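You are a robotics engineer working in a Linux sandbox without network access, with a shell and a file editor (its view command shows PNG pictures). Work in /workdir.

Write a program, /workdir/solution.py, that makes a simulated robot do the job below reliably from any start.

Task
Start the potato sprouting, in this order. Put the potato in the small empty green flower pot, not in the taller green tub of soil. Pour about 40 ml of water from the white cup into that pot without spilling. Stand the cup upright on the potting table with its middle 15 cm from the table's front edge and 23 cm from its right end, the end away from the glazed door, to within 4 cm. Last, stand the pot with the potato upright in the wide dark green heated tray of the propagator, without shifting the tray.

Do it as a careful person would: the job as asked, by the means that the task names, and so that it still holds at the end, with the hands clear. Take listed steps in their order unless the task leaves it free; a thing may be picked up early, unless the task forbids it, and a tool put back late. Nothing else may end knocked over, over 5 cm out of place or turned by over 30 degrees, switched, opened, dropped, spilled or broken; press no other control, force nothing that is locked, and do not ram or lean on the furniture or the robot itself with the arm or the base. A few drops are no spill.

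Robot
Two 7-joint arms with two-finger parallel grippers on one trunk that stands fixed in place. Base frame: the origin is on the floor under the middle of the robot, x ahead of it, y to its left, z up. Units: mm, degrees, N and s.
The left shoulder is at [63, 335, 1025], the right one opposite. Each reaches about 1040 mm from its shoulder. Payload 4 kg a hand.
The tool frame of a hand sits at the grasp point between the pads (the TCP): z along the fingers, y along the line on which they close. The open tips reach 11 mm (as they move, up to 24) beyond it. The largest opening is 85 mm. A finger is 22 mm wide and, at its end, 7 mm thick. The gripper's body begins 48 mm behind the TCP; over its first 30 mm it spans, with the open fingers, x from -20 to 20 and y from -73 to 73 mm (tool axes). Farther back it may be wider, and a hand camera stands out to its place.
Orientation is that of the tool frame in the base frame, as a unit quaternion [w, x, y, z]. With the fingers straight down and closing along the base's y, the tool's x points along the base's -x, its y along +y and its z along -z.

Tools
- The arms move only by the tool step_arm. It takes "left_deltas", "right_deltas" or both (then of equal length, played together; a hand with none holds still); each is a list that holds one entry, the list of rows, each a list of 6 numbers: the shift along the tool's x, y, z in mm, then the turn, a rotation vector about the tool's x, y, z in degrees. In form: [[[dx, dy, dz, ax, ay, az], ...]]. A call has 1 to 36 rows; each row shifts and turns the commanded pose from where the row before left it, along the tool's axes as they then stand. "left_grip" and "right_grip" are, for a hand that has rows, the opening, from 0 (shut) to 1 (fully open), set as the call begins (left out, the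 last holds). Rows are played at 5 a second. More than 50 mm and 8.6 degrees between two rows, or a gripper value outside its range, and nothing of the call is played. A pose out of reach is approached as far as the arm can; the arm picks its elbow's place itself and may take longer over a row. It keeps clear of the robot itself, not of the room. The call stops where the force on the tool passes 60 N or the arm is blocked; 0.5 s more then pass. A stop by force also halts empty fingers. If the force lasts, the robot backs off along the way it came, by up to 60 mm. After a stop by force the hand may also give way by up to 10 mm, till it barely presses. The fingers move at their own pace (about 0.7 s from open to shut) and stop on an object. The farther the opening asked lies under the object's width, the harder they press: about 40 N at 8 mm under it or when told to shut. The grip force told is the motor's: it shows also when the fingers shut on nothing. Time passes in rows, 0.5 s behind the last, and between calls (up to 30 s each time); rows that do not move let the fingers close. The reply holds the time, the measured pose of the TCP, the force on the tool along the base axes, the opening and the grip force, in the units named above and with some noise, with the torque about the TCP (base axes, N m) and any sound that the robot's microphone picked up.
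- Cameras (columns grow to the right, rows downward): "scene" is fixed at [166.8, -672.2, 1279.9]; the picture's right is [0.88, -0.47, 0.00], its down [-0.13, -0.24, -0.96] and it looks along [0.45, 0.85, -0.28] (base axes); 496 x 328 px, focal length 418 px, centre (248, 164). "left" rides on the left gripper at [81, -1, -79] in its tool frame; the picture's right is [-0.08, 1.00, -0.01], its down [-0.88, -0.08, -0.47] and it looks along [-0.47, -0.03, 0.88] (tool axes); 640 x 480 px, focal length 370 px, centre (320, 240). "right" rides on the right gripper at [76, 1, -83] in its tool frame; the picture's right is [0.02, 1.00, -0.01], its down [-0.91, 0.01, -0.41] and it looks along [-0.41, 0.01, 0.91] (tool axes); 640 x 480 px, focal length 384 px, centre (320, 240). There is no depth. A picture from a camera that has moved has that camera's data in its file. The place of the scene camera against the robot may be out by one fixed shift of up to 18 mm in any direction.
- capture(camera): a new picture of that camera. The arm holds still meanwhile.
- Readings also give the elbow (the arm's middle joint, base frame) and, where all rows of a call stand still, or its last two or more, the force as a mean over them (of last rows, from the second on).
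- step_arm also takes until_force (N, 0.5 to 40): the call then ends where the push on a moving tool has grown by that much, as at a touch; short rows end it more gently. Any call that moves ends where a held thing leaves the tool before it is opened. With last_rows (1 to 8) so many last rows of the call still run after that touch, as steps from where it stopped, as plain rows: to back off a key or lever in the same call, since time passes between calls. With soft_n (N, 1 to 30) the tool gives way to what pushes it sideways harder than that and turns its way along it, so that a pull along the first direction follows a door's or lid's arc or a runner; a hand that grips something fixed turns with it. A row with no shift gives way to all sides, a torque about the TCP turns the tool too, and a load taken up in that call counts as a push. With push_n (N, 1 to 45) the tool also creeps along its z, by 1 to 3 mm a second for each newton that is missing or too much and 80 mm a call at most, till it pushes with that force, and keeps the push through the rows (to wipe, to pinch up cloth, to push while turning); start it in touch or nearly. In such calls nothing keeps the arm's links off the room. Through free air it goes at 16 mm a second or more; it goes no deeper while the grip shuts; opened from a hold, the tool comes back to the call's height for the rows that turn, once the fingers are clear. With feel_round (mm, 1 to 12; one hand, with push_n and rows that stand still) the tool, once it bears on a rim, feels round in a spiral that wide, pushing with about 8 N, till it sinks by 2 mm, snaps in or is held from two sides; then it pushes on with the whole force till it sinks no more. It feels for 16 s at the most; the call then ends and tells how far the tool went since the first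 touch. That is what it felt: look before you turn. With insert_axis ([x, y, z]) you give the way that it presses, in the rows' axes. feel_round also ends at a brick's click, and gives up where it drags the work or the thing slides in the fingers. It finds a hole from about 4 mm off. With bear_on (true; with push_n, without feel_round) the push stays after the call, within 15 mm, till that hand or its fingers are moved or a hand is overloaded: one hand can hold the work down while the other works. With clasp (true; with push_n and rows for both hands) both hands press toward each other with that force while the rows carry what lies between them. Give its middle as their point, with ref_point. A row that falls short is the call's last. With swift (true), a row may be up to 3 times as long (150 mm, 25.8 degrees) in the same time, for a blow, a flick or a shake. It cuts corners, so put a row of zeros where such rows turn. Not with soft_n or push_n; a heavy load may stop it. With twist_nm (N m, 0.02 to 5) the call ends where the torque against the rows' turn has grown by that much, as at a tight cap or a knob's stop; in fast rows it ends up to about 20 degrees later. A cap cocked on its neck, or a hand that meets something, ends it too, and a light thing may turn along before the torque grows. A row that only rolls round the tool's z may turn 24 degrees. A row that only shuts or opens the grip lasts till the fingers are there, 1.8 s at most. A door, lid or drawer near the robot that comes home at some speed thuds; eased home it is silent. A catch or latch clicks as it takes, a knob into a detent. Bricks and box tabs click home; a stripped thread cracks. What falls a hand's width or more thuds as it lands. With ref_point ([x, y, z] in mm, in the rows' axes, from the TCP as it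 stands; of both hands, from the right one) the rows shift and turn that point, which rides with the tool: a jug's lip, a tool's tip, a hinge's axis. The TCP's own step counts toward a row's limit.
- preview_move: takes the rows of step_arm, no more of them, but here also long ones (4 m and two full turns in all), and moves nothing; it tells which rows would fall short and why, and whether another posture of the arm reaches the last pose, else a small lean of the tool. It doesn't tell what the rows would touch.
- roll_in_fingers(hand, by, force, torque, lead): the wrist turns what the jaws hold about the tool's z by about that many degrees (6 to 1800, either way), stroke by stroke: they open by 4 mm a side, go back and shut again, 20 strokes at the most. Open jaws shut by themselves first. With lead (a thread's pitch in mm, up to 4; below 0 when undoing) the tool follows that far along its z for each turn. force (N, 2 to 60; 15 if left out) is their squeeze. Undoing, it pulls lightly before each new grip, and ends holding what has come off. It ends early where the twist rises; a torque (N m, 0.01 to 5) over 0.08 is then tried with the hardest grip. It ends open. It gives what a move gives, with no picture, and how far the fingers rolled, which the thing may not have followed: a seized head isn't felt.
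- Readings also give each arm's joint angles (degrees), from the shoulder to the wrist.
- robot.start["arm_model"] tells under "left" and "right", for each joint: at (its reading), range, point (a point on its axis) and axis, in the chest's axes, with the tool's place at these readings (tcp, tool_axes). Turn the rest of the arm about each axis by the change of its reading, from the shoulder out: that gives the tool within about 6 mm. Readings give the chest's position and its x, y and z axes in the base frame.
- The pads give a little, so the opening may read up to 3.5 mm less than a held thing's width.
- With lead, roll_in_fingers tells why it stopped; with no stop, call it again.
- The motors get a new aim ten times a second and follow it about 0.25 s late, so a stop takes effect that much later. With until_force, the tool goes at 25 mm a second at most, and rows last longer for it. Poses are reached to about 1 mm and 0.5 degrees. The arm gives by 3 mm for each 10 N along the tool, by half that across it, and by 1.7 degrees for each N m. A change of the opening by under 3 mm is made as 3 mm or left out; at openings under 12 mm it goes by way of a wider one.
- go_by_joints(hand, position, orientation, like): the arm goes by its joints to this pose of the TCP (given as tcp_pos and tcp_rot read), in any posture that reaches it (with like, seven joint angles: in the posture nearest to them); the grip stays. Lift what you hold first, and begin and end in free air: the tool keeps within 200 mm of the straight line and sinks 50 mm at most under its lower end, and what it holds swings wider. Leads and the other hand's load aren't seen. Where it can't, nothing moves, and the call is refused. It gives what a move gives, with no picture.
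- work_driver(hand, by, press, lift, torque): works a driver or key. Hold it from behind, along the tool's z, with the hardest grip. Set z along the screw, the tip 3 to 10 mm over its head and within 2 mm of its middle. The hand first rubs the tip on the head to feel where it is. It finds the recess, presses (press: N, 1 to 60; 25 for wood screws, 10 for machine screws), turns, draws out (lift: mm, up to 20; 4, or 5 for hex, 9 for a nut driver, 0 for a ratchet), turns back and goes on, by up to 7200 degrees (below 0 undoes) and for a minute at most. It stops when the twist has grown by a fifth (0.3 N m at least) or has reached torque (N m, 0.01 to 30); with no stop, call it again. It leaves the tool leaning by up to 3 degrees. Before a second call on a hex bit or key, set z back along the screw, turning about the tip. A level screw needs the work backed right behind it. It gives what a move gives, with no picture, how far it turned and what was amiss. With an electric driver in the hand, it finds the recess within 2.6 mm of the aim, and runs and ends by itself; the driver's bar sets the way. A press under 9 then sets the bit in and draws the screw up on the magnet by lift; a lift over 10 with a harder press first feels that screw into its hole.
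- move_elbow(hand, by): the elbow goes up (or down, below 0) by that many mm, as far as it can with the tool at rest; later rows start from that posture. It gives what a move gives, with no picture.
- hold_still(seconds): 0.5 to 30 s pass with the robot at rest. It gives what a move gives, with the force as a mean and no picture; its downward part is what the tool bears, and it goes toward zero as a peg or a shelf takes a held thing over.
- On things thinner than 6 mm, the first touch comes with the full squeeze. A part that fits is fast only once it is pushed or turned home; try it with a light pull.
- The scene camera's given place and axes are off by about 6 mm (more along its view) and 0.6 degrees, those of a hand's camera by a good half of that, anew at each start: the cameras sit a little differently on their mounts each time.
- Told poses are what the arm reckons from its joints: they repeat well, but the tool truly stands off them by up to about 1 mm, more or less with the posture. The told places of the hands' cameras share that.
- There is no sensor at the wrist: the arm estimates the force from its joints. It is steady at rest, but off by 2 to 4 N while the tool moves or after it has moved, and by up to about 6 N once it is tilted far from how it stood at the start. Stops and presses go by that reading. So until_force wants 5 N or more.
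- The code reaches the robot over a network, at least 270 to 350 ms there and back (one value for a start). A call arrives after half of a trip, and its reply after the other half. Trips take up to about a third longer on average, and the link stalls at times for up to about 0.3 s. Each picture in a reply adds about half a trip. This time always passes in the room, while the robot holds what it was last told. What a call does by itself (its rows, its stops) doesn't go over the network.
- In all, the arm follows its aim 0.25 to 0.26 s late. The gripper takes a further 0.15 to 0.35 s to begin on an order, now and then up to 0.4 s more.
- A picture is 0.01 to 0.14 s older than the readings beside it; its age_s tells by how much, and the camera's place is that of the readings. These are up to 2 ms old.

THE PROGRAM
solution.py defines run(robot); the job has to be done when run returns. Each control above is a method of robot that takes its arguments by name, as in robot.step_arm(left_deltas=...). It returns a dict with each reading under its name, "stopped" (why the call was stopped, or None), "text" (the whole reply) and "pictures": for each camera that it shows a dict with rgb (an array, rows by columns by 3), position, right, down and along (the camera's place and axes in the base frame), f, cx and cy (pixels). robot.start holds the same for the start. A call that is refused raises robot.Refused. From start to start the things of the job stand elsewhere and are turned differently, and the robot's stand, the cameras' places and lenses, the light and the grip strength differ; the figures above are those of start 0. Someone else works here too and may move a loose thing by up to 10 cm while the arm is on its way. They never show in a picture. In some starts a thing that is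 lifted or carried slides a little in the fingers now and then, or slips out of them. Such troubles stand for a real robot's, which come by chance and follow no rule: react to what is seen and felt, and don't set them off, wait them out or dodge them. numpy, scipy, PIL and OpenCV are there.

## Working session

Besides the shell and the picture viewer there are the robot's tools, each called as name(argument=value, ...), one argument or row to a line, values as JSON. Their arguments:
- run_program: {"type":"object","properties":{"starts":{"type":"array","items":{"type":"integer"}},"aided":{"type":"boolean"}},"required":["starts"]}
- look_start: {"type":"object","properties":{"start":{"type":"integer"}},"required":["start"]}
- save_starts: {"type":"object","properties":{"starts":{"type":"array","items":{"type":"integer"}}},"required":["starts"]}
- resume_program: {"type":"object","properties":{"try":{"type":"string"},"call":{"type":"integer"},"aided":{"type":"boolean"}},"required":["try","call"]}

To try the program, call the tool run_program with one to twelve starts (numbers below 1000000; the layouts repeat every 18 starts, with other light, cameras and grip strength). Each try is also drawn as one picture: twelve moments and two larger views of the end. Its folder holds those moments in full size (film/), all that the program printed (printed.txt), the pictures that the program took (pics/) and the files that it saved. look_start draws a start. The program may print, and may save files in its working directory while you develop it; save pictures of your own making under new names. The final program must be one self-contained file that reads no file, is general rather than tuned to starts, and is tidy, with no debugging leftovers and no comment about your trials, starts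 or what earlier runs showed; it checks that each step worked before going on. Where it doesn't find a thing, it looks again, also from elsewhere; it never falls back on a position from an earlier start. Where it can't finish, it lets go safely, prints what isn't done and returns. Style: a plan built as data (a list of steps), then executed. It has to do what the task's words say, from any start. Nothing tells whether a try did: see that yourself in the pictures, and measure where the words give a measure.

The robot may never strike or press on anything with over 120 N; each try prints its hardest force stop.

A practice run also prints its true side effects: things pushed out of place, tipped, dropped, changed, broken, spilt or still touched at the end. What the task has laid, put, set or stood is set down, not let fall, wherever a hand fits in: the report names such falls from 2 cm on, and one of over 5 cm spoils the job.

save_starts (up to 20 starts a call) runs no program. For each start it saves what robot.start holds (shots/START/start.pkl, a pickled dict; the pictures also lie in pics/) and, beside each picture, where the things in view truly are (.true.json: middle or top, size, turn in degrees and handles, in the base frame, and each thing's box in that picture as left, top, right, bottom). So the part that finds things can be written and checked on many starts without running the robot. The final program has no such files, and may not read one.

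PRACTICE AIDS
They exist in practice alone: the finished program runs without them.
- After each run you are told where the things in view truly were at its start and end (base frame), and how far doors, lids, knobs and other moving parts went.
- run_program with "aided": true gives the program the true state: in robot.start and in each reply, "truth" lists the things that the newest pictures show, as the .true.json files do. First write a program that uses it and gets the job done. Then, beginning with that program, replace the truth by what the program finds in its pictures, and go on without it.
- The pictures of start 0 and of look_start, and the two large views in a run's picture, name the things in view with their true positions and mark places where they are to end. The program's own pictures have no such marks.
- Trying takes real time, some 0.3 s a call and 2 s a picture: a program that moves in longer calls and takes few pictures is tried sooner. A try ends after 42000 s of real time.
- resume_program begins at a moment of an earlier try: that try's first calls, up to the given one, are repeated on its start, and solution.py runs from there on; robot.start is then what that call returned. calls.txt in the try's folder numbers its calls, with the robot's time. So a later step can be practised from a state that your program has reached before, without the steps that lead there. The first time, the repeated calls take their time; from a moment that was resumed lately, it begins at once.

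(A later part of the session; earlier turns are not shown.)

View /tmp/m_scene0.png

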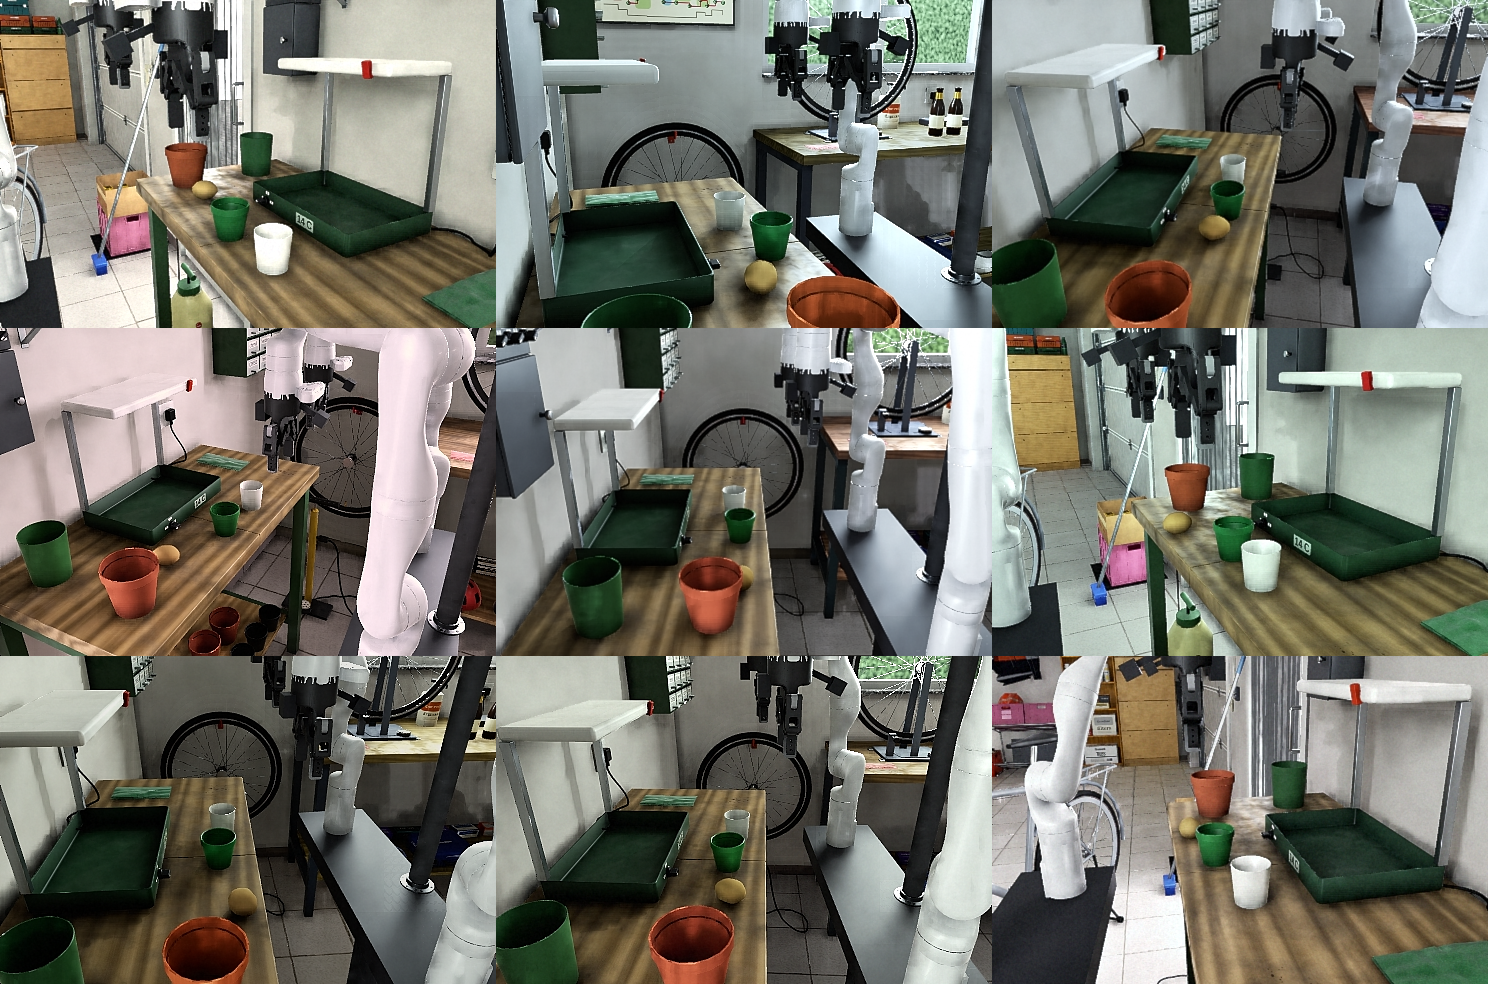

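View /tmp/m_scene1.png

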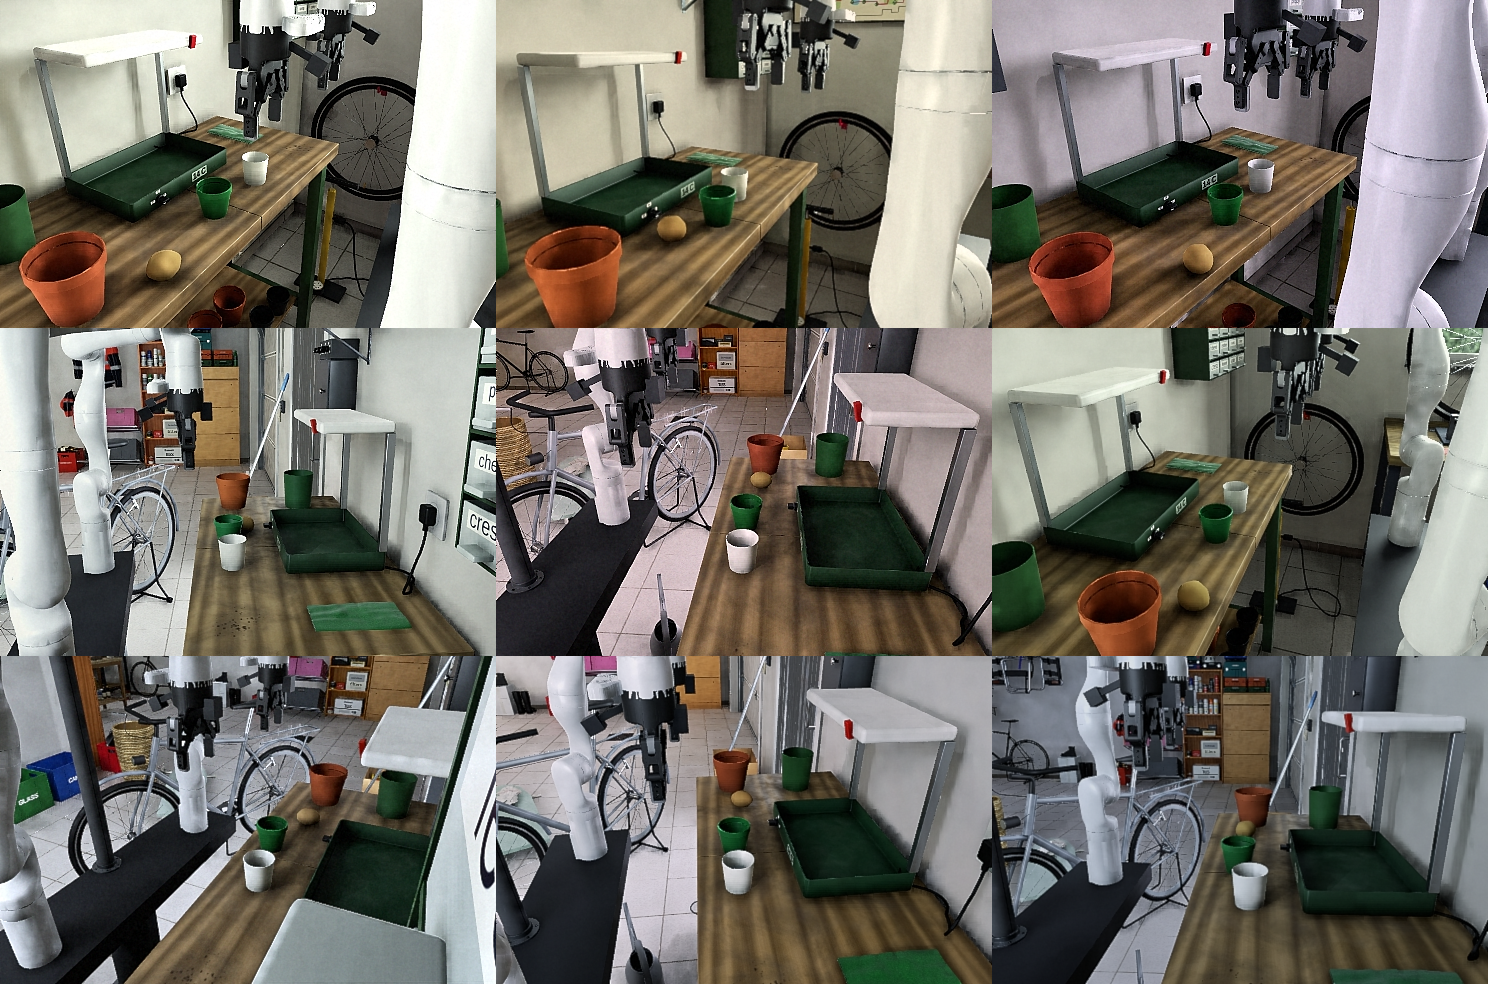

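View /tmp/m_left0.png

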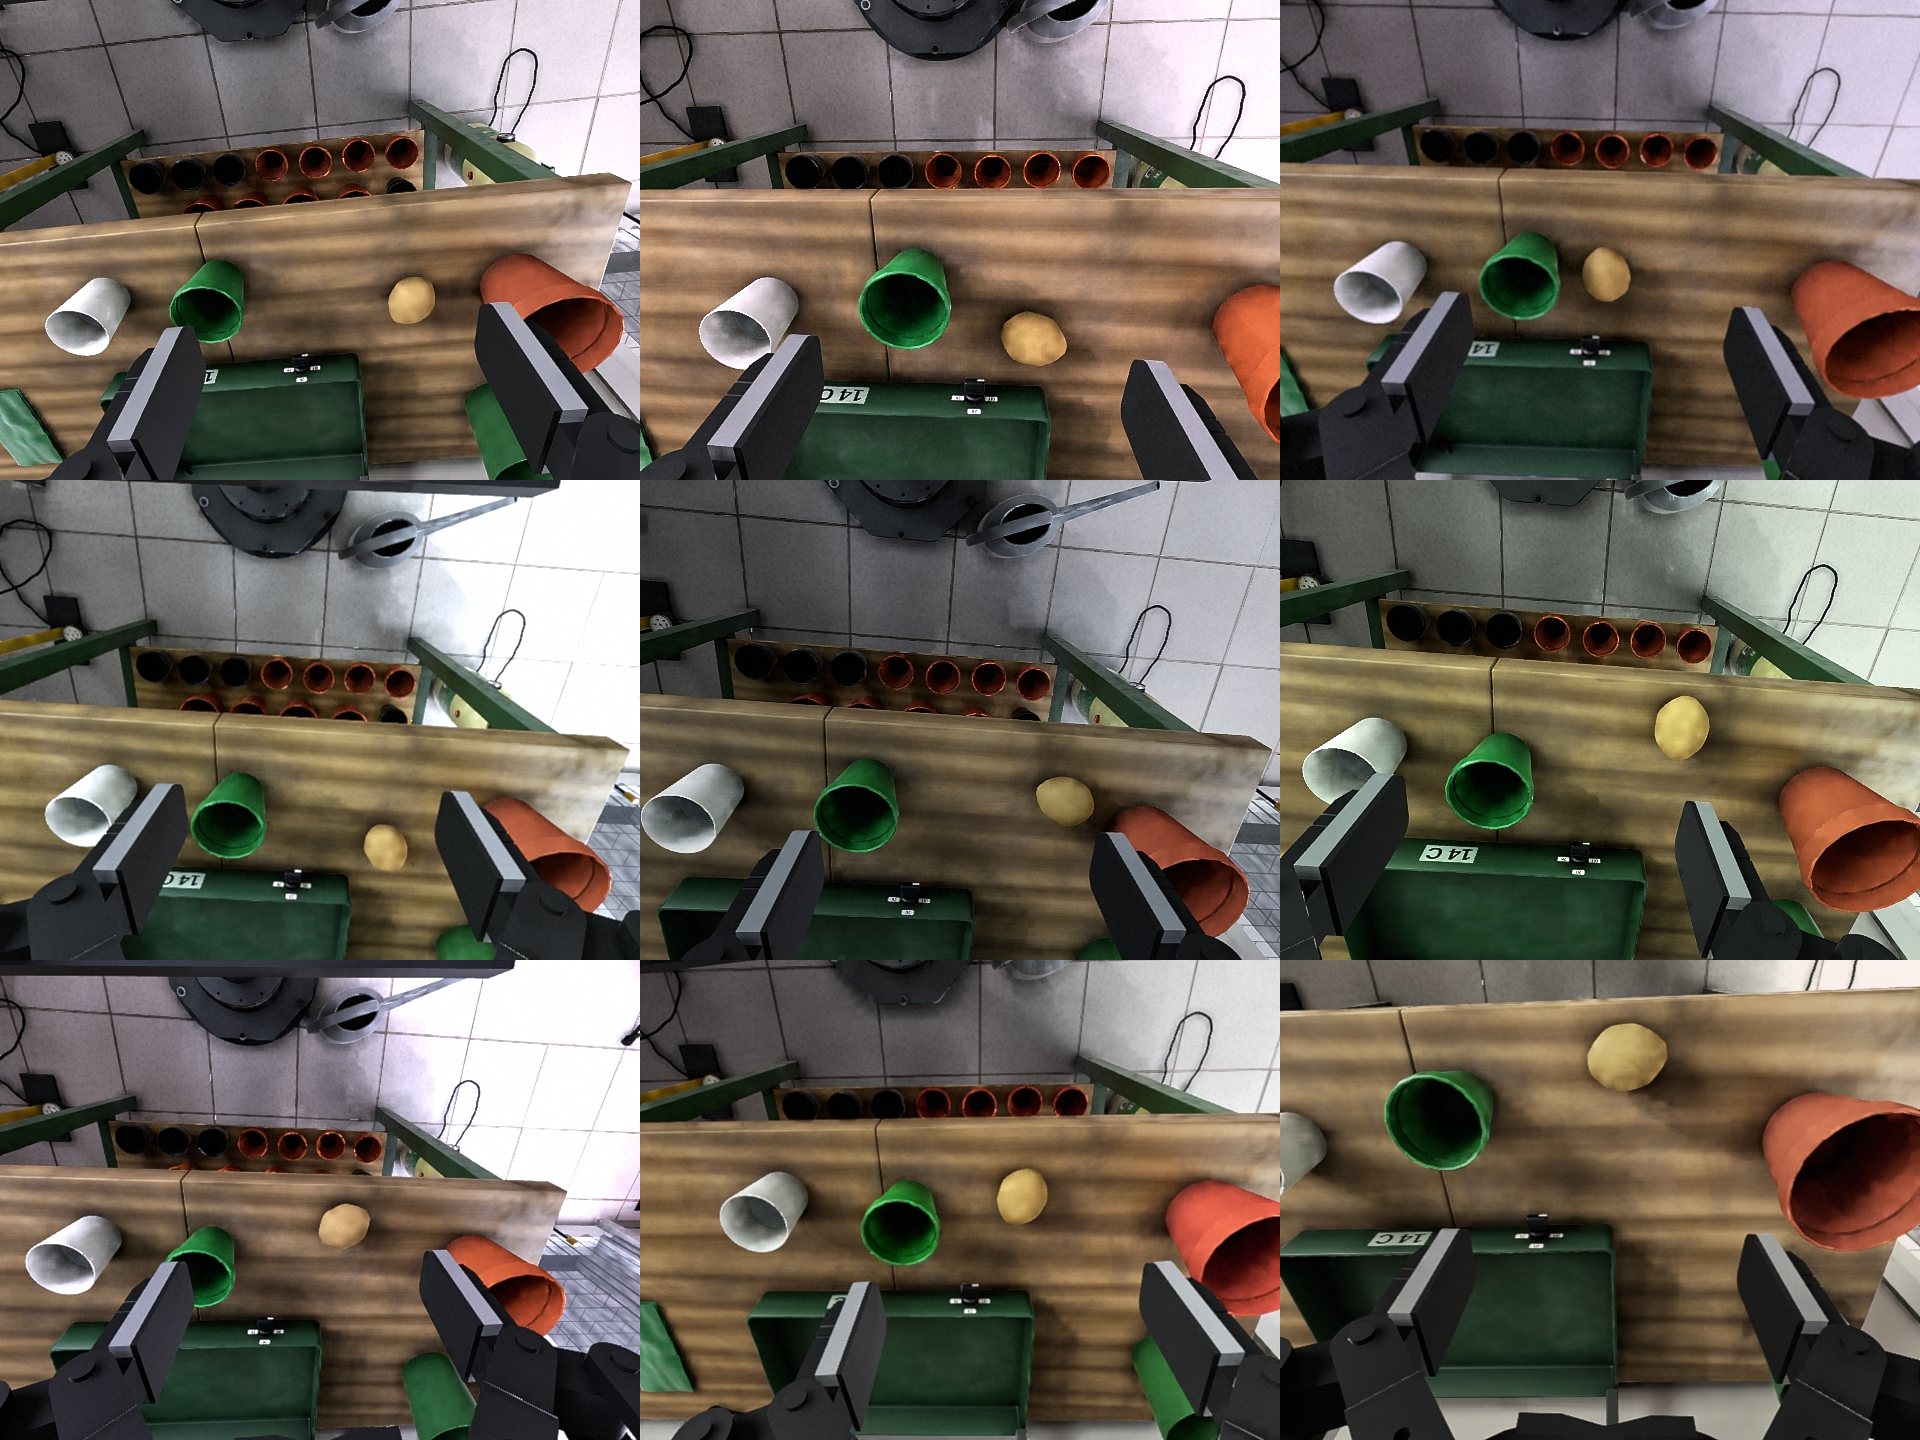

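View /tmp/m_right0.png

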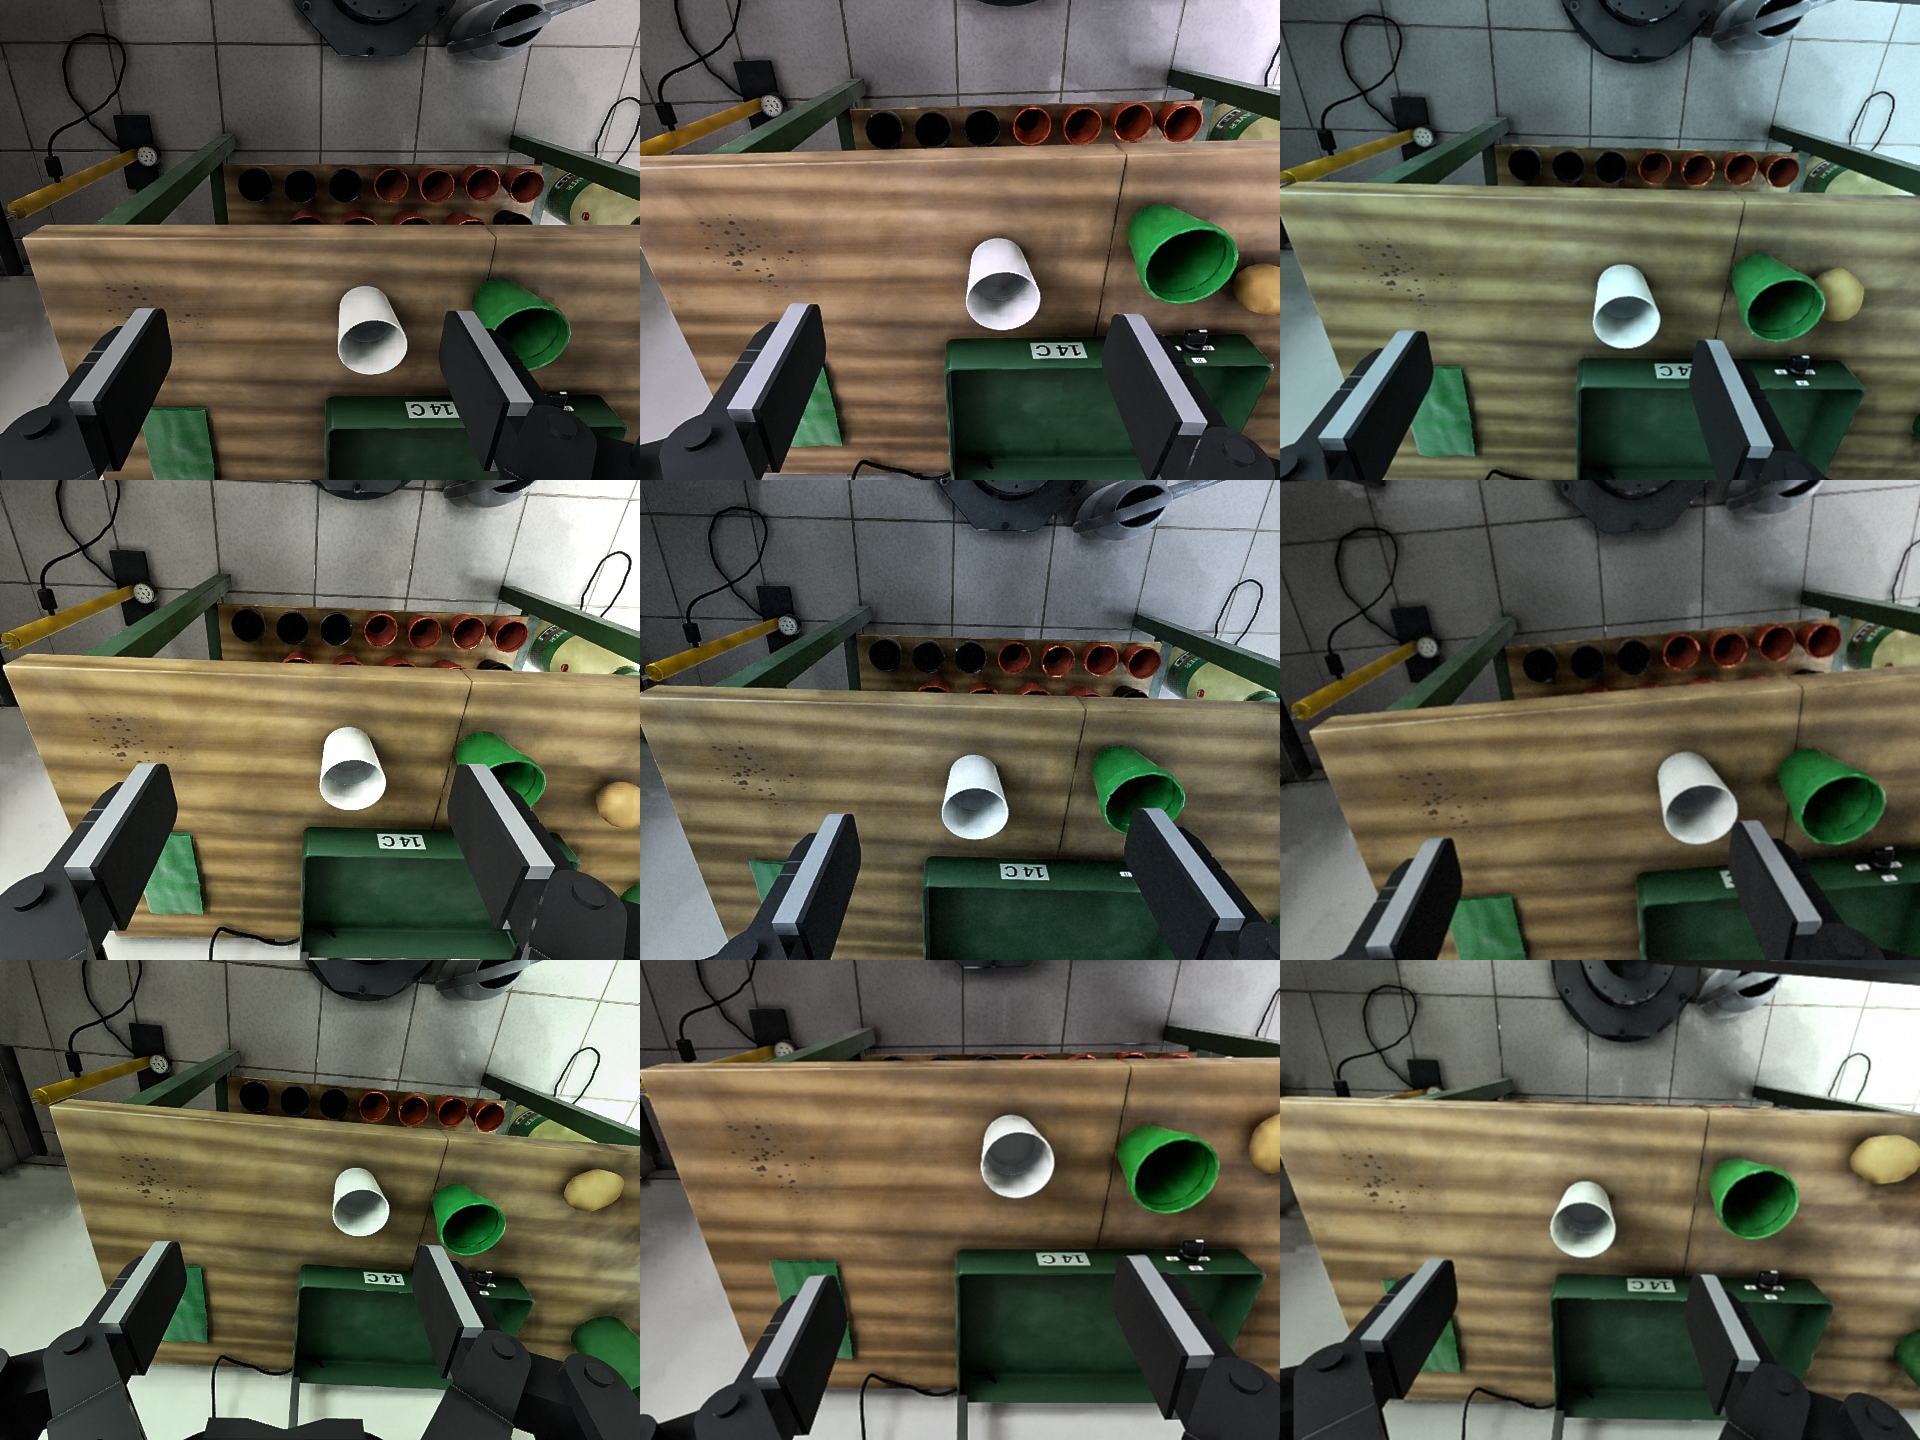

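```bash
mkdir -p /workdir/dev; cd /workdir; cat > dev/base.py <<'E'
import numpy as np, cv2, pickle, time
from scipy.spatial.transform import Rotation as Rot, Slerp

def quat_to_mat(q):
    return Rot.from_quat([q[1], q[2], q[3], q[0]]).as_matrix()
def mat_to_quat(m):
    q = Rot.from_matrix(m).as_quat()
    return [float(q[3]), float(q[0]), float(q[1]), float(q[2])]
def tool(heading, lean):
    """camera on the far/upper side; fingers lean from straight down toward heading"""
    return (Rot.from_euler('z', heading, degrees=True) * Rot.from_euler('y', -lean, degrees=True)).as_matrix() @ np.diag([1., -1, -1])
class Rig:
    def __init__(s, robot):
        s.r = robot; s.last = dict(robot.start); s.log = []; s.truth = {}
        s.note(robot.start, 'start')
    def note(s, rep, tag=''):
        s.last.update(rep)
        for t in (rep.get('truth') or []):
            if isinstance(t, dict): s.truth[t['name']] = t
        s.log.append((tag, rep)); return rep
    def pose(s, h):
        return np.array(s.last[h + '_tcp_pos'], float), quat_to_mat(s.last[h + '_tcp_rot'])
    def rows(s, h, way, mm=40, deg=8):
        p, R = s.pose(h); out = []
        for p1, R1 in way:
            p1 = np.array(p1, float)
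            rv = Rot.from_matrix(R.T @ R1).as_rotvec(degrees=True)
            n = int(max(1, np.ceil(np.linalg.norm(p1 - p) / mm), np.ceil(np.linalg.norm(rv) / deg)))
            d = (p1 - p) / n
            for i in range(n):
                out.append([float(v) for v in np.r_[R.T @ d, rv / n]])
                R = R @ Rot.from_rotvec(rv / n, degrees=True).as_matrix()
            p = p1
        return out
    def go(s, h, *way, mm=40, deg=8, grip=None, tag='', **kw):
        rows = s.rows(h, way, mm, deg)
        for i in range(0, len(rows), 36):
            a = {h + '_deltas': [rows[i:i + 36]]}
            if grip is not None: a[h + '_grip'] = grip
            rep = s.note(s.r.step_arm(**a, **kw), tag)
            if rep['stopped']: break
        p, R = s.pose(h)
        print(tag, h, 't', rep['clock'], 'err', np.round(p - way[-1][0], 1), round(np.degrees(Rot.from_matrix(R.T @ way[-1][1]).magnitude()), 1), 'F', rep[h + '_force'], 'w', rep[h + '_gripper_width'], rep[h + '_gripper_force'], 'J', rep[h + '_joint angles'], rep['stopped'], list(rep.get('pictures', {})), rep.get('sound'))
        return rep
    def grip(s, h, g, n=5):
        rep = s.note(s.r.step_arm(**{h + '_deltas': [[[0] * 6] * n], h + '_grip': g}), 'grip')
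        print('grip', h, g, rep[h + '_gripper_width'], rep[h + '_gripper_force'], rep[h + '_force'], rep['stopped'])
        return rep
    def snap(s, c, tag=''):
        return s.note(s.r.capture(camera=c), 'snap ' + tag)['pictures'][c]
    def save(s):
        pickle.dump([(t, {k: ({c: dict(p) for c, p in v.items()} if k == 'pictures' else v) for k, v in r.items()}) for t, r in s.log], open('log.pkl', 'wb'))
E
cat > dev/e1.py <<'E'
def run(robot):
    g = Rig(robot)
    print(robot.start['truth'])
    T = g.truth
    cup = np.array(T['degreaser cup']['centre']); pot = np.array(T['nursery pot']['centre'])
    z0 = T['potting table top']['top'][2]
    try:
        pl, Rl = g.pose('left')
        g.go('left', ([330, 330, 1230], Rl))
        p, R = g.pose('right')
        for hd in (90, -90):
            print(hd, robot.preview_move(right_deltas=[g.rows('right', [(p, tool(hd, 0)), (p, tool(0, 0))], 50, 30)])['text'])
        rep = g.go('right', (p, tool(170, 0)))
        print(rep['text']); print(rep.keys())
        side = 90 if rep['right_joint angles'][6] < 149 else -90
        g.go('right', (p, tool(side, 0)), (p, tool(0, 0)))
        g.go('right', ([cup[0] - 100, cup[1], z0 + 250], tool(0, 45))); g.snap('right')
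        g.go('right', ([cup[0], cup[1], z0 + 110], tool(0, 45))); g.snap('right'); g.snap('scene')
        g.go('right', ([cup[0] - 70, cup[1], z0 + 80], tool(0, 45))); g.snap('right')
        g.go('right', ([cup[0] - 70, cup[1], z0 + 45], tool(0, 45))); g.snap('right'); g.snap('scene'); g.snap('left')
        g.go('right', ([cup[0] - 120, cup[1], z0 + 45], tool(0, 60))); g.snap('right')
        g.go('right', ([pot[0] - 120, pot[1], z0 + 45], tool(0, 60))); g.snap('right')
        g.go('right', ([pot[0] - 80, pot[1], z0 + 110], tool(0, 45))); g.snap('right')
        g.go('right', ([pot[0], pot[1], z0 + 110], tool(0, 45))); g.snap('right')
        for s in (1, 1, 3, 3, 10):
            print(robot.hold_still(seconds=s)['text'])
    finally:
        g.save()
E
cat dev/base.py dev/e1.py > solution.py
```

```text
(no output)
```

run_program(
  starts=[0],
  aided=true,
)

```text
start 0: the program ran to its end; ended at 49 s after 29 calls; force stops 0; side effects: none; picture: runs/002_start0/film.png
truly, at the start (base frame, mm): potato middle [539.0, 281.0, 926.0], turned -36.0 degrees; nursery pot middle [499.0, 46.0, 938.0], turned 30.0 degrees; degreaser cup middle [511.0, -105.0, 938.0], turned 27.0 degrees; potting table top top [512.0, 32.0, 902.0], turned -89.0 degrees; propagator tray top [752.0, 35.0, 906.0], turned -89.0 degrees; grow light switch middle [710.0, -95.0, 1245.0], turned to -14.0 degrees (shut -14.0, open 14.0); clay pot middle [539.0, 417.0, 956.0], turned -77.0 degrees; propagator heat dial middle [629.0, 134.0, 928.0], turned to 0.0 degrees (shut 0.0, open 180.0)
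truly, at the end (base frame, mm): potato middle [539.0, 281.0, 926.0], turned -36.0 degrees; nursery pot middle [499.0, 46.0, 938.0], turned 30.0 degrees; degreaser cup middle [511.0, -105.0, 938.0], turned 27.0 degrees; potting table top top [512.0, 32.0, 902.0], turned -89.0 degrees; propagator tray top [752.0, 35.0, 906.0], turned -89.0 degrees; propagator heat dial middle [629.0, 134.0, 928.0], turned to 0.0 degrees (shut 0.0, open 180.0); heated propagator middle [762.0, 36.0, 1080.0], turned -89.0 degrees; grow light switch middle [710.0, -95.0, 1245.0], turned to -14.0 degrees (shut -14.0, open 14.0); clay pot middle [539.0, 417.0, 956.0], turned -77.0 degrees
truly, parts that move: grow light switch turns from -14 (shut) to 14 (open) degrees: -14 at the start, -14 to -14 on the way, -14 at the end; propagator heat dial turns from 0 (shut) to 180 (open) degrees: 0 at the start, 0 to 0 on the way, 0 at the end
.1
right_joint angles: [34.4, 29.6, -37.0, 98.4, 72.6, 60.7, -106.3]
right_elbow: [232.1, -219.9, 1393.0]
chest position: [0.1, -0.2, 1024.9]
chest axes: [[1.0, 0.0, 0.0], [0.0, 1.0, 0.0], [0.0, 0.0, 1.0]]
clock: 34.4
left_tcp_pos: [330.3, 330.4, 1230.2]
left_tcp_rot: [-0.001, 0.0, 1.0, 0.0]
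left_force: [-0.7, 0.9, 0.1]
left_mean force: [-0.73, 0.78, 0.1]
left_torque: [-0.18, -0.09, 0.06]
left_gripper_width: 85.1
left_gripper_force: 0.1
left_joint angles: [41.5, -6.2, 35.6, 77.3, 3.8, 107.8, 175.1]
left_elbow: [33.0, 363.2, 1444.0]
right_tcp_pos: [498.6, 45.8, 1011.8]
right_tcp_rot: [0.0, 0.925, 0.0, 0.381]
right_force: [-1.2, -2.9, 4.0]
right_mean force: [-1.21, -2.89, 4.0]
right_torque: [0.4, 0.3, 0.18]
right_gripper_width: 85.1
right_gripper_force: 0.1
right_joint angles: [34.4, 29.6, -37.0, 98.4, 72.6, 60.7, -106.3]
right_elbow: [232.1, -219.9, 1393.0]
chest position: [0.1, -0.2, 1024.9]
chest axes: [[1.0, 0.0, 0.0], [0.0, 1.0, 0.0], [0.0, 0.0, 1.0]]
clock: 38.2
left_tcp_pos: [330.3, 330.4, 1230.2]
left_tcp_rot: [-0.001, 0.0, 1.0, 0.0]
left_force: [-0.7, 0.7, 0.1]
left_mean force: [-0.7, 0.78, 0.11]
left_torque: [-0.16, -0.1, 0.05]
left_gripper_width: 85.1
left_gripper_force: 0.0
left_joint angles: [41.5, -6.2, 35.6, 77.3, 3.8, 107.8, 175.1]
left_elbow: [33.0, 363.2, 1444.0]
right_tcp_pos: [498.6, 45.8, 1011.8]
right_tcp_rot: [0.0, 0.925, 0.0, 0.381]
right_force: [-1.2, -3.0, 3.9]
right_mean force: [-1.21, -2.88, 3.99]
right_torque: [0.39, 0.3, 0.19]
right_gripper_width: 85.1
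right_gripper_force: 0.0
right_joint angles: [34.4, 29.6, -37.0, 98.4, 72.6, 60.7, -106.3]
right_elbow: [232.1, -219.9, 1393.0]
chest position: [0.1, -0.2, 1024.9]
chest axes: [[1.0, 0.0, 0.0], [0.0, 1.0, 0.0], [0.0, 0.0, 1.0]]
clock: 49.1
left_tcp_pos: [330.3, 330.4, 1230.2]
left_tcp_rot: [-0.001, 0.0, 1.0, 0.0]
left_force: [-0.6, 0.8, 0.2]
left_mean force: [-0.73, 0.74, 0.12]
left_torque: [-0.17, -0.08, 0.05]
left_gripper_width: 85.1
left_gripper_force: 0.0
left_joint angles: [41.5, -6.2, 35.6, 77.3, 3.8, 107.8, 175.1]
left_elbow: [33.0, 363.2, 1444.0]
right_tcp_pos: [498.6, 45.8, 1011.8]
right_tcp_rot: [0.0, 0.925, 0.0, 0.381]
right_force: [-1.1, -2.7, 4.2]
right_mean force: [-1.25, -2.86, 4.06]
right_torque: [0.37, 0.33, 0.16]
right_gripper_width: 85.1
right_gripper_force: 0.0
right_joint angles: [34.4, 29.6, -37.0, 98.4, 72.6, 60.7, -106.3]
right_elbow: [232.1, -219.9, 1393.0]
chest position: [0.1, -0.2, 1024.9]
chest axes: [[1.0, 0.0, 0.0], [0.0, 1.0, 0.0], [0.0, 0.0, 1.0]]
```

```bash
cd /workdir/runs/002_start0; ls . pics; head -c 7000 printed.txt | cut -c1-420; cat calls.txt | cut -c1-150 | head -30
```

```text
.:
calls.txt
film
film.png
log.pkl
pics
printed.txt
solution.py

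pics:
000_left.json
000_left.png
000_right.json
000_right.png
000_scene.json
000_scene.png
008_right.json
008_right.png
010_right.json
010_right.png
011_scene.json
011_scene.png
013_right.json
013_right.png
015_right.json
015_right.png
016_scene.json
016_scene.png
017_left.json
017_left.png
019_right.json
019_right.png
021_right.json
021_right.png
024_right.json
024_right.png
026_right.json
026_right.png
[{'name': 'potato', 'centre': [539.0, 281.0, 926.0], 'size': [65.0, 53.0, 48.0], 'yaw': -36.0, 'tilt': 3, 'foot_top_z': [900.0, 952.0]}, {'name': 'nursery pot', 'centre': [499.0, 46.0, 938.0], 'size': [80.0, 80.0, 72.0], 'yaw': 30.0, 'tilt': 0, 'foot_top_z': [902.0, 974.0]}, {'name': 'degreaser cup', 'centre': [511.0, -105.0, 938.0], 'size': [68.0, 66.0, 70.0], 'yaw': 27.0, 'tilt': 0, 'foot_top_z': [902.0, 973.0]}, {
 left t 2.1 err [ 0.4  0.2 -0.1] 0.2 F [-0.9, -0.9, 0.2] w 85.1 0.0 J [41.7, -6.2, 35.9, 77.3, 3.7, 107.8, 175.1] None [] None
90 every row is in reach
-90 right hand would fall short: row 4, 5, 6, 7 (row 4: joint 6, 7 at its end (1 is at the shoulder); short by 1.0 mm and 12.0 degrees; another posture of the arm reaches the last pose)
 right t 3.9 err [0.1 0.1 0. ] 0.1 F [0.9, 0.5, -0.6] w 85.1 0.1 J [31.2, 1.6, 0.9, 79.4, 0.0, 99.1, 139.7] None [] None
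clock: 3.9
left_tcp_pos: [330.4, 330.3, 1230.1]
left_tcp_rot: [-0.001, 0.0, 1.0, 0.0]
left_force: [-0.7, -0.6, 0.5]
left_torque: [-0.03, -0.03, 0.0]
left_gripper_width: 85.1
left_gripper_force: 0.1
left_joint angles: [41.5, -6.2, 35.6, 77.3, 3.8, 107.8, 175.0]
left_elbow: [32.9, 363.1, 1443.9]
right_tcp_pos: [337.6, -166.5, 1185.5]
right_tcp_rot: [0.0, 0.088, 0.996, 0.0]
right_force: [0.9, 0.5, -0.6]
right_torque: [0.02, 0.23, 0.01]
right_gripper_width: 85.1
right_gripper_force: 0.1
right_joint angles: [31.2, 1.6, 0.9, 79.4, 0.0, 99.1, 139.7]
right_elbow: [72.9, -329.0, 1445.0]
right joints allow a turn about the tool's z of: [310.0, -30.0]
chest position: [0.1, -0.2, 1024.9]
chest axes: [[1.0, 0.0, 0.0], [0.0, 1.0, 0.0], [0.0, 0.0, 1.0]]
dict_keys(['stopped', 'text', 'clock', 'left_tcp_pos', 'left_tcp_rot', 'left_force', 'left_torque', 'left_gripper_width', 'left_gripper_force', 'left_joint angles', 'left_elbow', 'right_tcp_pos', 'right_tcp_rot', 'right_force', 'right_torque', 'right_gripper_width', 'right_gripper_force', 'right_joint angles', 'right_elbow', "right joints allow a turn about the tool's z of", 'chest position', 'chest axes', 'truth', '
 right t 9.2 err [-0.1  0.4 -0.1] 0.3 F [0.7, 0.4, -0.3] w 85.1 0.1 J [31.8, 1.7, 1.8, 79.3, -0.2, 99.2, -30.0] None [] None
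 right t 11.2 err [0.  0.5 0.2] 0.4 F [-2.8, -1.6, 4.7] w 85.1 0.1 J [39.1, -6.0, -17.9, 109.0, 42.9, 57.1, -74.9] None [] None
 right t 13.5 err [ 0.2 -1.4 -0.5] 0.1 F [-1.7, -1.2, 5.1] w 85.1 0.0 J [34.4, 12.3, -11.1, 118.9, 70.2, 34.5, -100.5] None [] None
 right t 15.9 err [0.  0.6 1.2] 0.2 F [-1.2, -0.9, 5.4] w 85.1 0.0 J [42.1, 10.6, -13.9, 128.9, 77.1, 39.3, -118.0] None [] None
 right t 17.4 err [ 0.2  0.  -0.4] 0.3 F [-2.2, -1.0, 5.5] w 85.1 0.1 J [43.4, 15.9, -13.0, 131.9, 87.1, 39.2, -130.5] None [] None
 right t 20.4 err [0.2 0.  0.2] 0.3 F [-2.7, -2.8, 4.8] w 85.1 0.0 J [61.6, 24.8, -15.9, 143.9, 97.5, 64.1, -165.2] None [] None
 right t 22.7 err [ 0.4  0.1 -0.8] 0.4 F [-1.6, -2.5, 6.1] w 85.1 0.1 J [69.1, 34.7, -17.9, 117.6, 84.3, 69.9, -147.9] None [] None
 right t 24.8 err [0.2 0.  1. ] 0.3 F [-1.4, -2.0, 3.9] w 85.1 0.0 J [40.7, 26.1, -40.0, 105.0, 70.8, 66.2, -115.0] None [] None
 right t 26.5 err [-1.   0.1 -0.3] 0.4 F [-0.5, -2.5, 4.5] w 85.1 0.1 J [34.3, 29.6, -37.1, 98.3, 72.4, 60.8, -106.0] None [] None
clock: 28.8
left_tcp_pos: [330.3, 330.4, 1230.2]
left_tcp_rot: [-0.001, 0.0, 1.0, 0.0]
left_force: [-1.0, 0.7, 0.2]
left_mean force: [-0.69, 0.77, 0.1]
left_torque: [-0.16, -0.13, 0.05]
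left_gripper_width: 85.1
left_gripper_force: 0.1
left_joint angles: [41.5, -6.2, 35.6, 77.3, 3.8, 107.8, 175.1]
left_elbow: [33.0, 363.0, 1443.1]
right_tcp_pos: [498.6, 45.8, 1011.8]
right_tcp_rot: [0.0, 0.925, 0.0, 0.381]
right_force: [-1.1, -2.9, 4.0]
right_mean force: [-1.19, -2.89, 4.0]
right_torque: [0.39, 0.31, 0.19]
right_gripper_width: 85.1
right_gripper_force: 0.1
right_joint angles: [34.4, 29.6, -37.0, 98.4, 72.6, 60.7, -106.3]
right_elbow: [232.1, -219.9, 1393.0]
chest position: [0.1, -0.2, 1024.9]
chest axes: [[1.0, 0.0, 0.0], [0.0, 1.0, 0.0], [0.0, 0.0, 1.0]]
clock: 30.6
left_tcp_pos: [330.3, 330.5, 1230.2]
left_tcp_rot: [-0.001, 0.0, 1.0, 0.0]
left_force: [-0.7, 0.7, 0.2]
left_mean force: [-0.73, 0.76, 0.1]
left_torque: [-0.17, -0.09, 0.05]
left_gripper_width: 85.1
left_gripper_force: 0.1
left_joint angles: [41.5, -6.2, 35.6, 77.3, 3.8, 107.8, 175.1]
left_elbow: [33.0, 363.2, 1444.0]
right_tcp_pos: [498.6, 45.8, 1011.8]
right_tcp_rot: [0.0, 0.925, 0.0, 0.381]
right_force: [-1.3, -3.0, 4.1]
right_mean force: [-1.19, -2.9, 4.0]
right_torque: [0.4, 0.29, 0.2]
right_gripper_width: 85.1
right_gripper_force: 0.1
right_joint angles: [34.4, 29.6, -37.0, 98.4, 72.6, 60.7, -106.3]
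right_elbow: [232.1, -219.9, 1393.0]
chest position: [0.1, -0.2, 1024.9]
chest axes: [[1.0, 0.0, 0.0], [0.0, 1.0, 0.0], [0.0, 0.0, 1.0]]
clock: 34.4
left_tcp_pos: [330.3, 330.4, 1230.2]
left_tcp_rot: [-0.001, 0.0, 1.0, 0.0]
left_force: [-0.7, 0.9, 0.1]
left_mean force: [-0.73, 0.78, 0.1]
left_torque: [-0.18, -0.09, 0.06]
left_gripper_width: 85.1
left_gripper_force: 0.1
left_joint angles: [41.5, -6.2, 35.6, 77.3, 3.8, 107.8, 175.1]
left_elbow: [33.0, 363.2, 1444.0]
right_tcp_pos: [498.6, 45.8, 1011.8]
right_tcp_rot: [0.0, 0.925, 0.0, 0.381]
right_force: [-1.2, -2.9, 4.0]
right_mean force: [-1.21, -2.89, 4.0]
right_torque: [0.4, 0.3, 0.18]
right_gripper_width: 85.1
right_gripper_force: 0.1
right_joint angles: [34.4, 29.6, -37.0, 98.4, 72.6, 60.7, -106.3]
right_elbow: [232.1, -219.9, 1393.0]
chest position: [0.1, -0.2, 1024.9]
chest axes: [[1.0, 0.0, 0.0], [0.0, 1.0, 0.0], [0.0, 0.0, 1.0]]
clock: 38.2
left_tcp_pos: [330.3, 330.4, 1230.2]
left_tcp_rot: [-0.001, 0.0, 1.0, 0.0]
left_force: [-0.7, 0.7, 0.1]
left_mean force: [-0.7, 0.78, 0.11]
left_torque: [-0.16, -0.1, 0.05]
left_gripper_width: 85.1
left_gripper_force: 0.0
left_joint angles: [41.5, -6.2, 35.6, 77.3, 3.8, 107.8, 175.1]
left_elbow: [33.0, 363.2, 1444.0]
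right_tcp_pos: [498.6, 45.8, 1011.8]
right_tcp_rot: [0.0, 0.925, 0.0, 0.381]
right_force: [-1.2, -3.0, 3.9]
right_mean force: [-1.21, -2.88, 3.99]
right_torque: [0.39, 0.3, 0.19]
right_gripper_width: 85.1
right_gripper_force: 0.0
right_joint angles: [34.4, 29.6, -37.0, 98.4, 72.6, 60.7, -106.3]
right_elbow: [232.1, -219.9, 1393.0]
chest position: [0.1, -0.2, 1024.9]
chest ax
1 2.1 s step_arm
2 2.4 s preview_move
3 2.7 s preview_move
4 3.9 s step_arm
5 9.2 s step_arm
6 11.2 s step_arm
7 11.6 s capture
8 13.5 s step_arm
9 13.8 s capture
10 14.3 s capture
11 15.9 s step_arm
12 16.2 s capture
13 17.4 s step_arm
14 17.8 s capture
15 18.2 s capture
16 18.7 s capture
17 20.4 s step_arm
18 20.7 s capture
19 22.7 s step_arm
20 23.0 s capture
21 24.8 s step_arm
22 25.1 s capture
23 26.5 s step_arm
24 26.8 s capture
25 28.8 s hold_still
26 30.6 s hold_still
27 34.4 s hold_still
28 38.2 s hold_still
29 49.1 s hold_still
```

View /workdir/runs/002_start0/film.png

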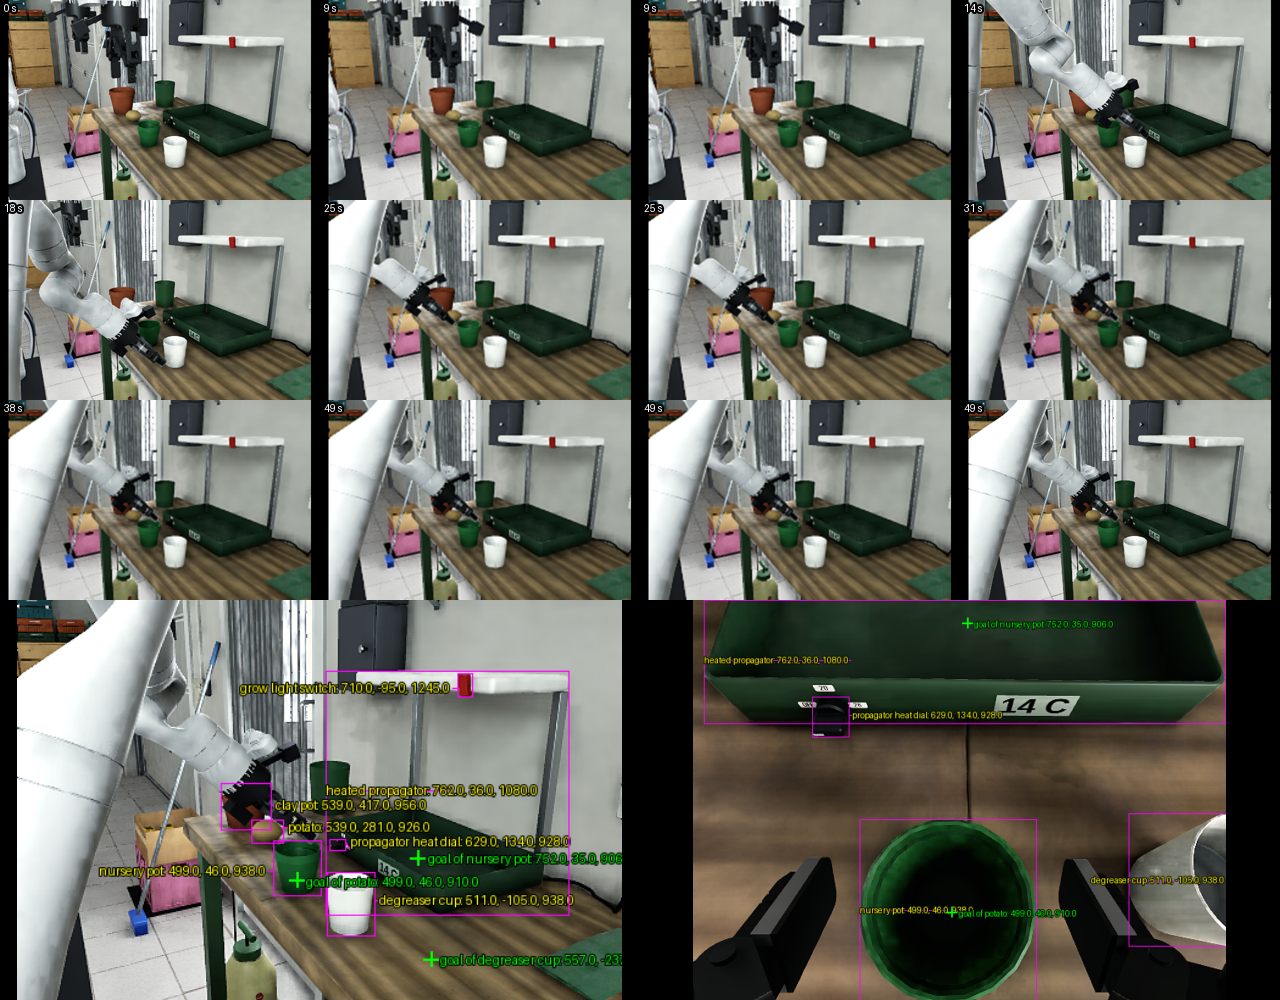

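```bash
cd /workdir; cat > dev/mont.py <<'E'
import sys
from PIL import Image, ImageDraw
def mont(files,out,cols=2,scale=1.0):
    ims=[Image.open(f).convert('RGB') if isinstance(f,str) else Image.fromarray(f) for f in files]
    w=int(max(i.size[0] for i in ims)*scale);h=int(max(i.size[1] for i in ims)*scale)
    M=Image.new('RGB',(cols*w,-(-len(ims)//cols)*h))
    for i,im in enumerate(ims):
        im=im.resize((int(im.size[0]*scale),int(im.size[1]*scale)),Image.LANCZOS)
        if isinstance(files[i],str): ImageDraw.Draw(im).text((2,2),files[i][-32:],fill=(255,255,0))
        M.paste(im,((i%cols)*w,(i//cols)*h))
    M.save(out)
if __name__=='__main__': mont(sys.argv[3:],'/tmp/m.png',int(sys.argv[1]),float(sys.argv[2]))
E
cd runs/002_start0/pics; python3 /workdir/dev/mont.py 2 1 008_right.png 010_right.png 013_right.png 015_right.png 021_right.png 024_right.png
```

```text
(no output)
```

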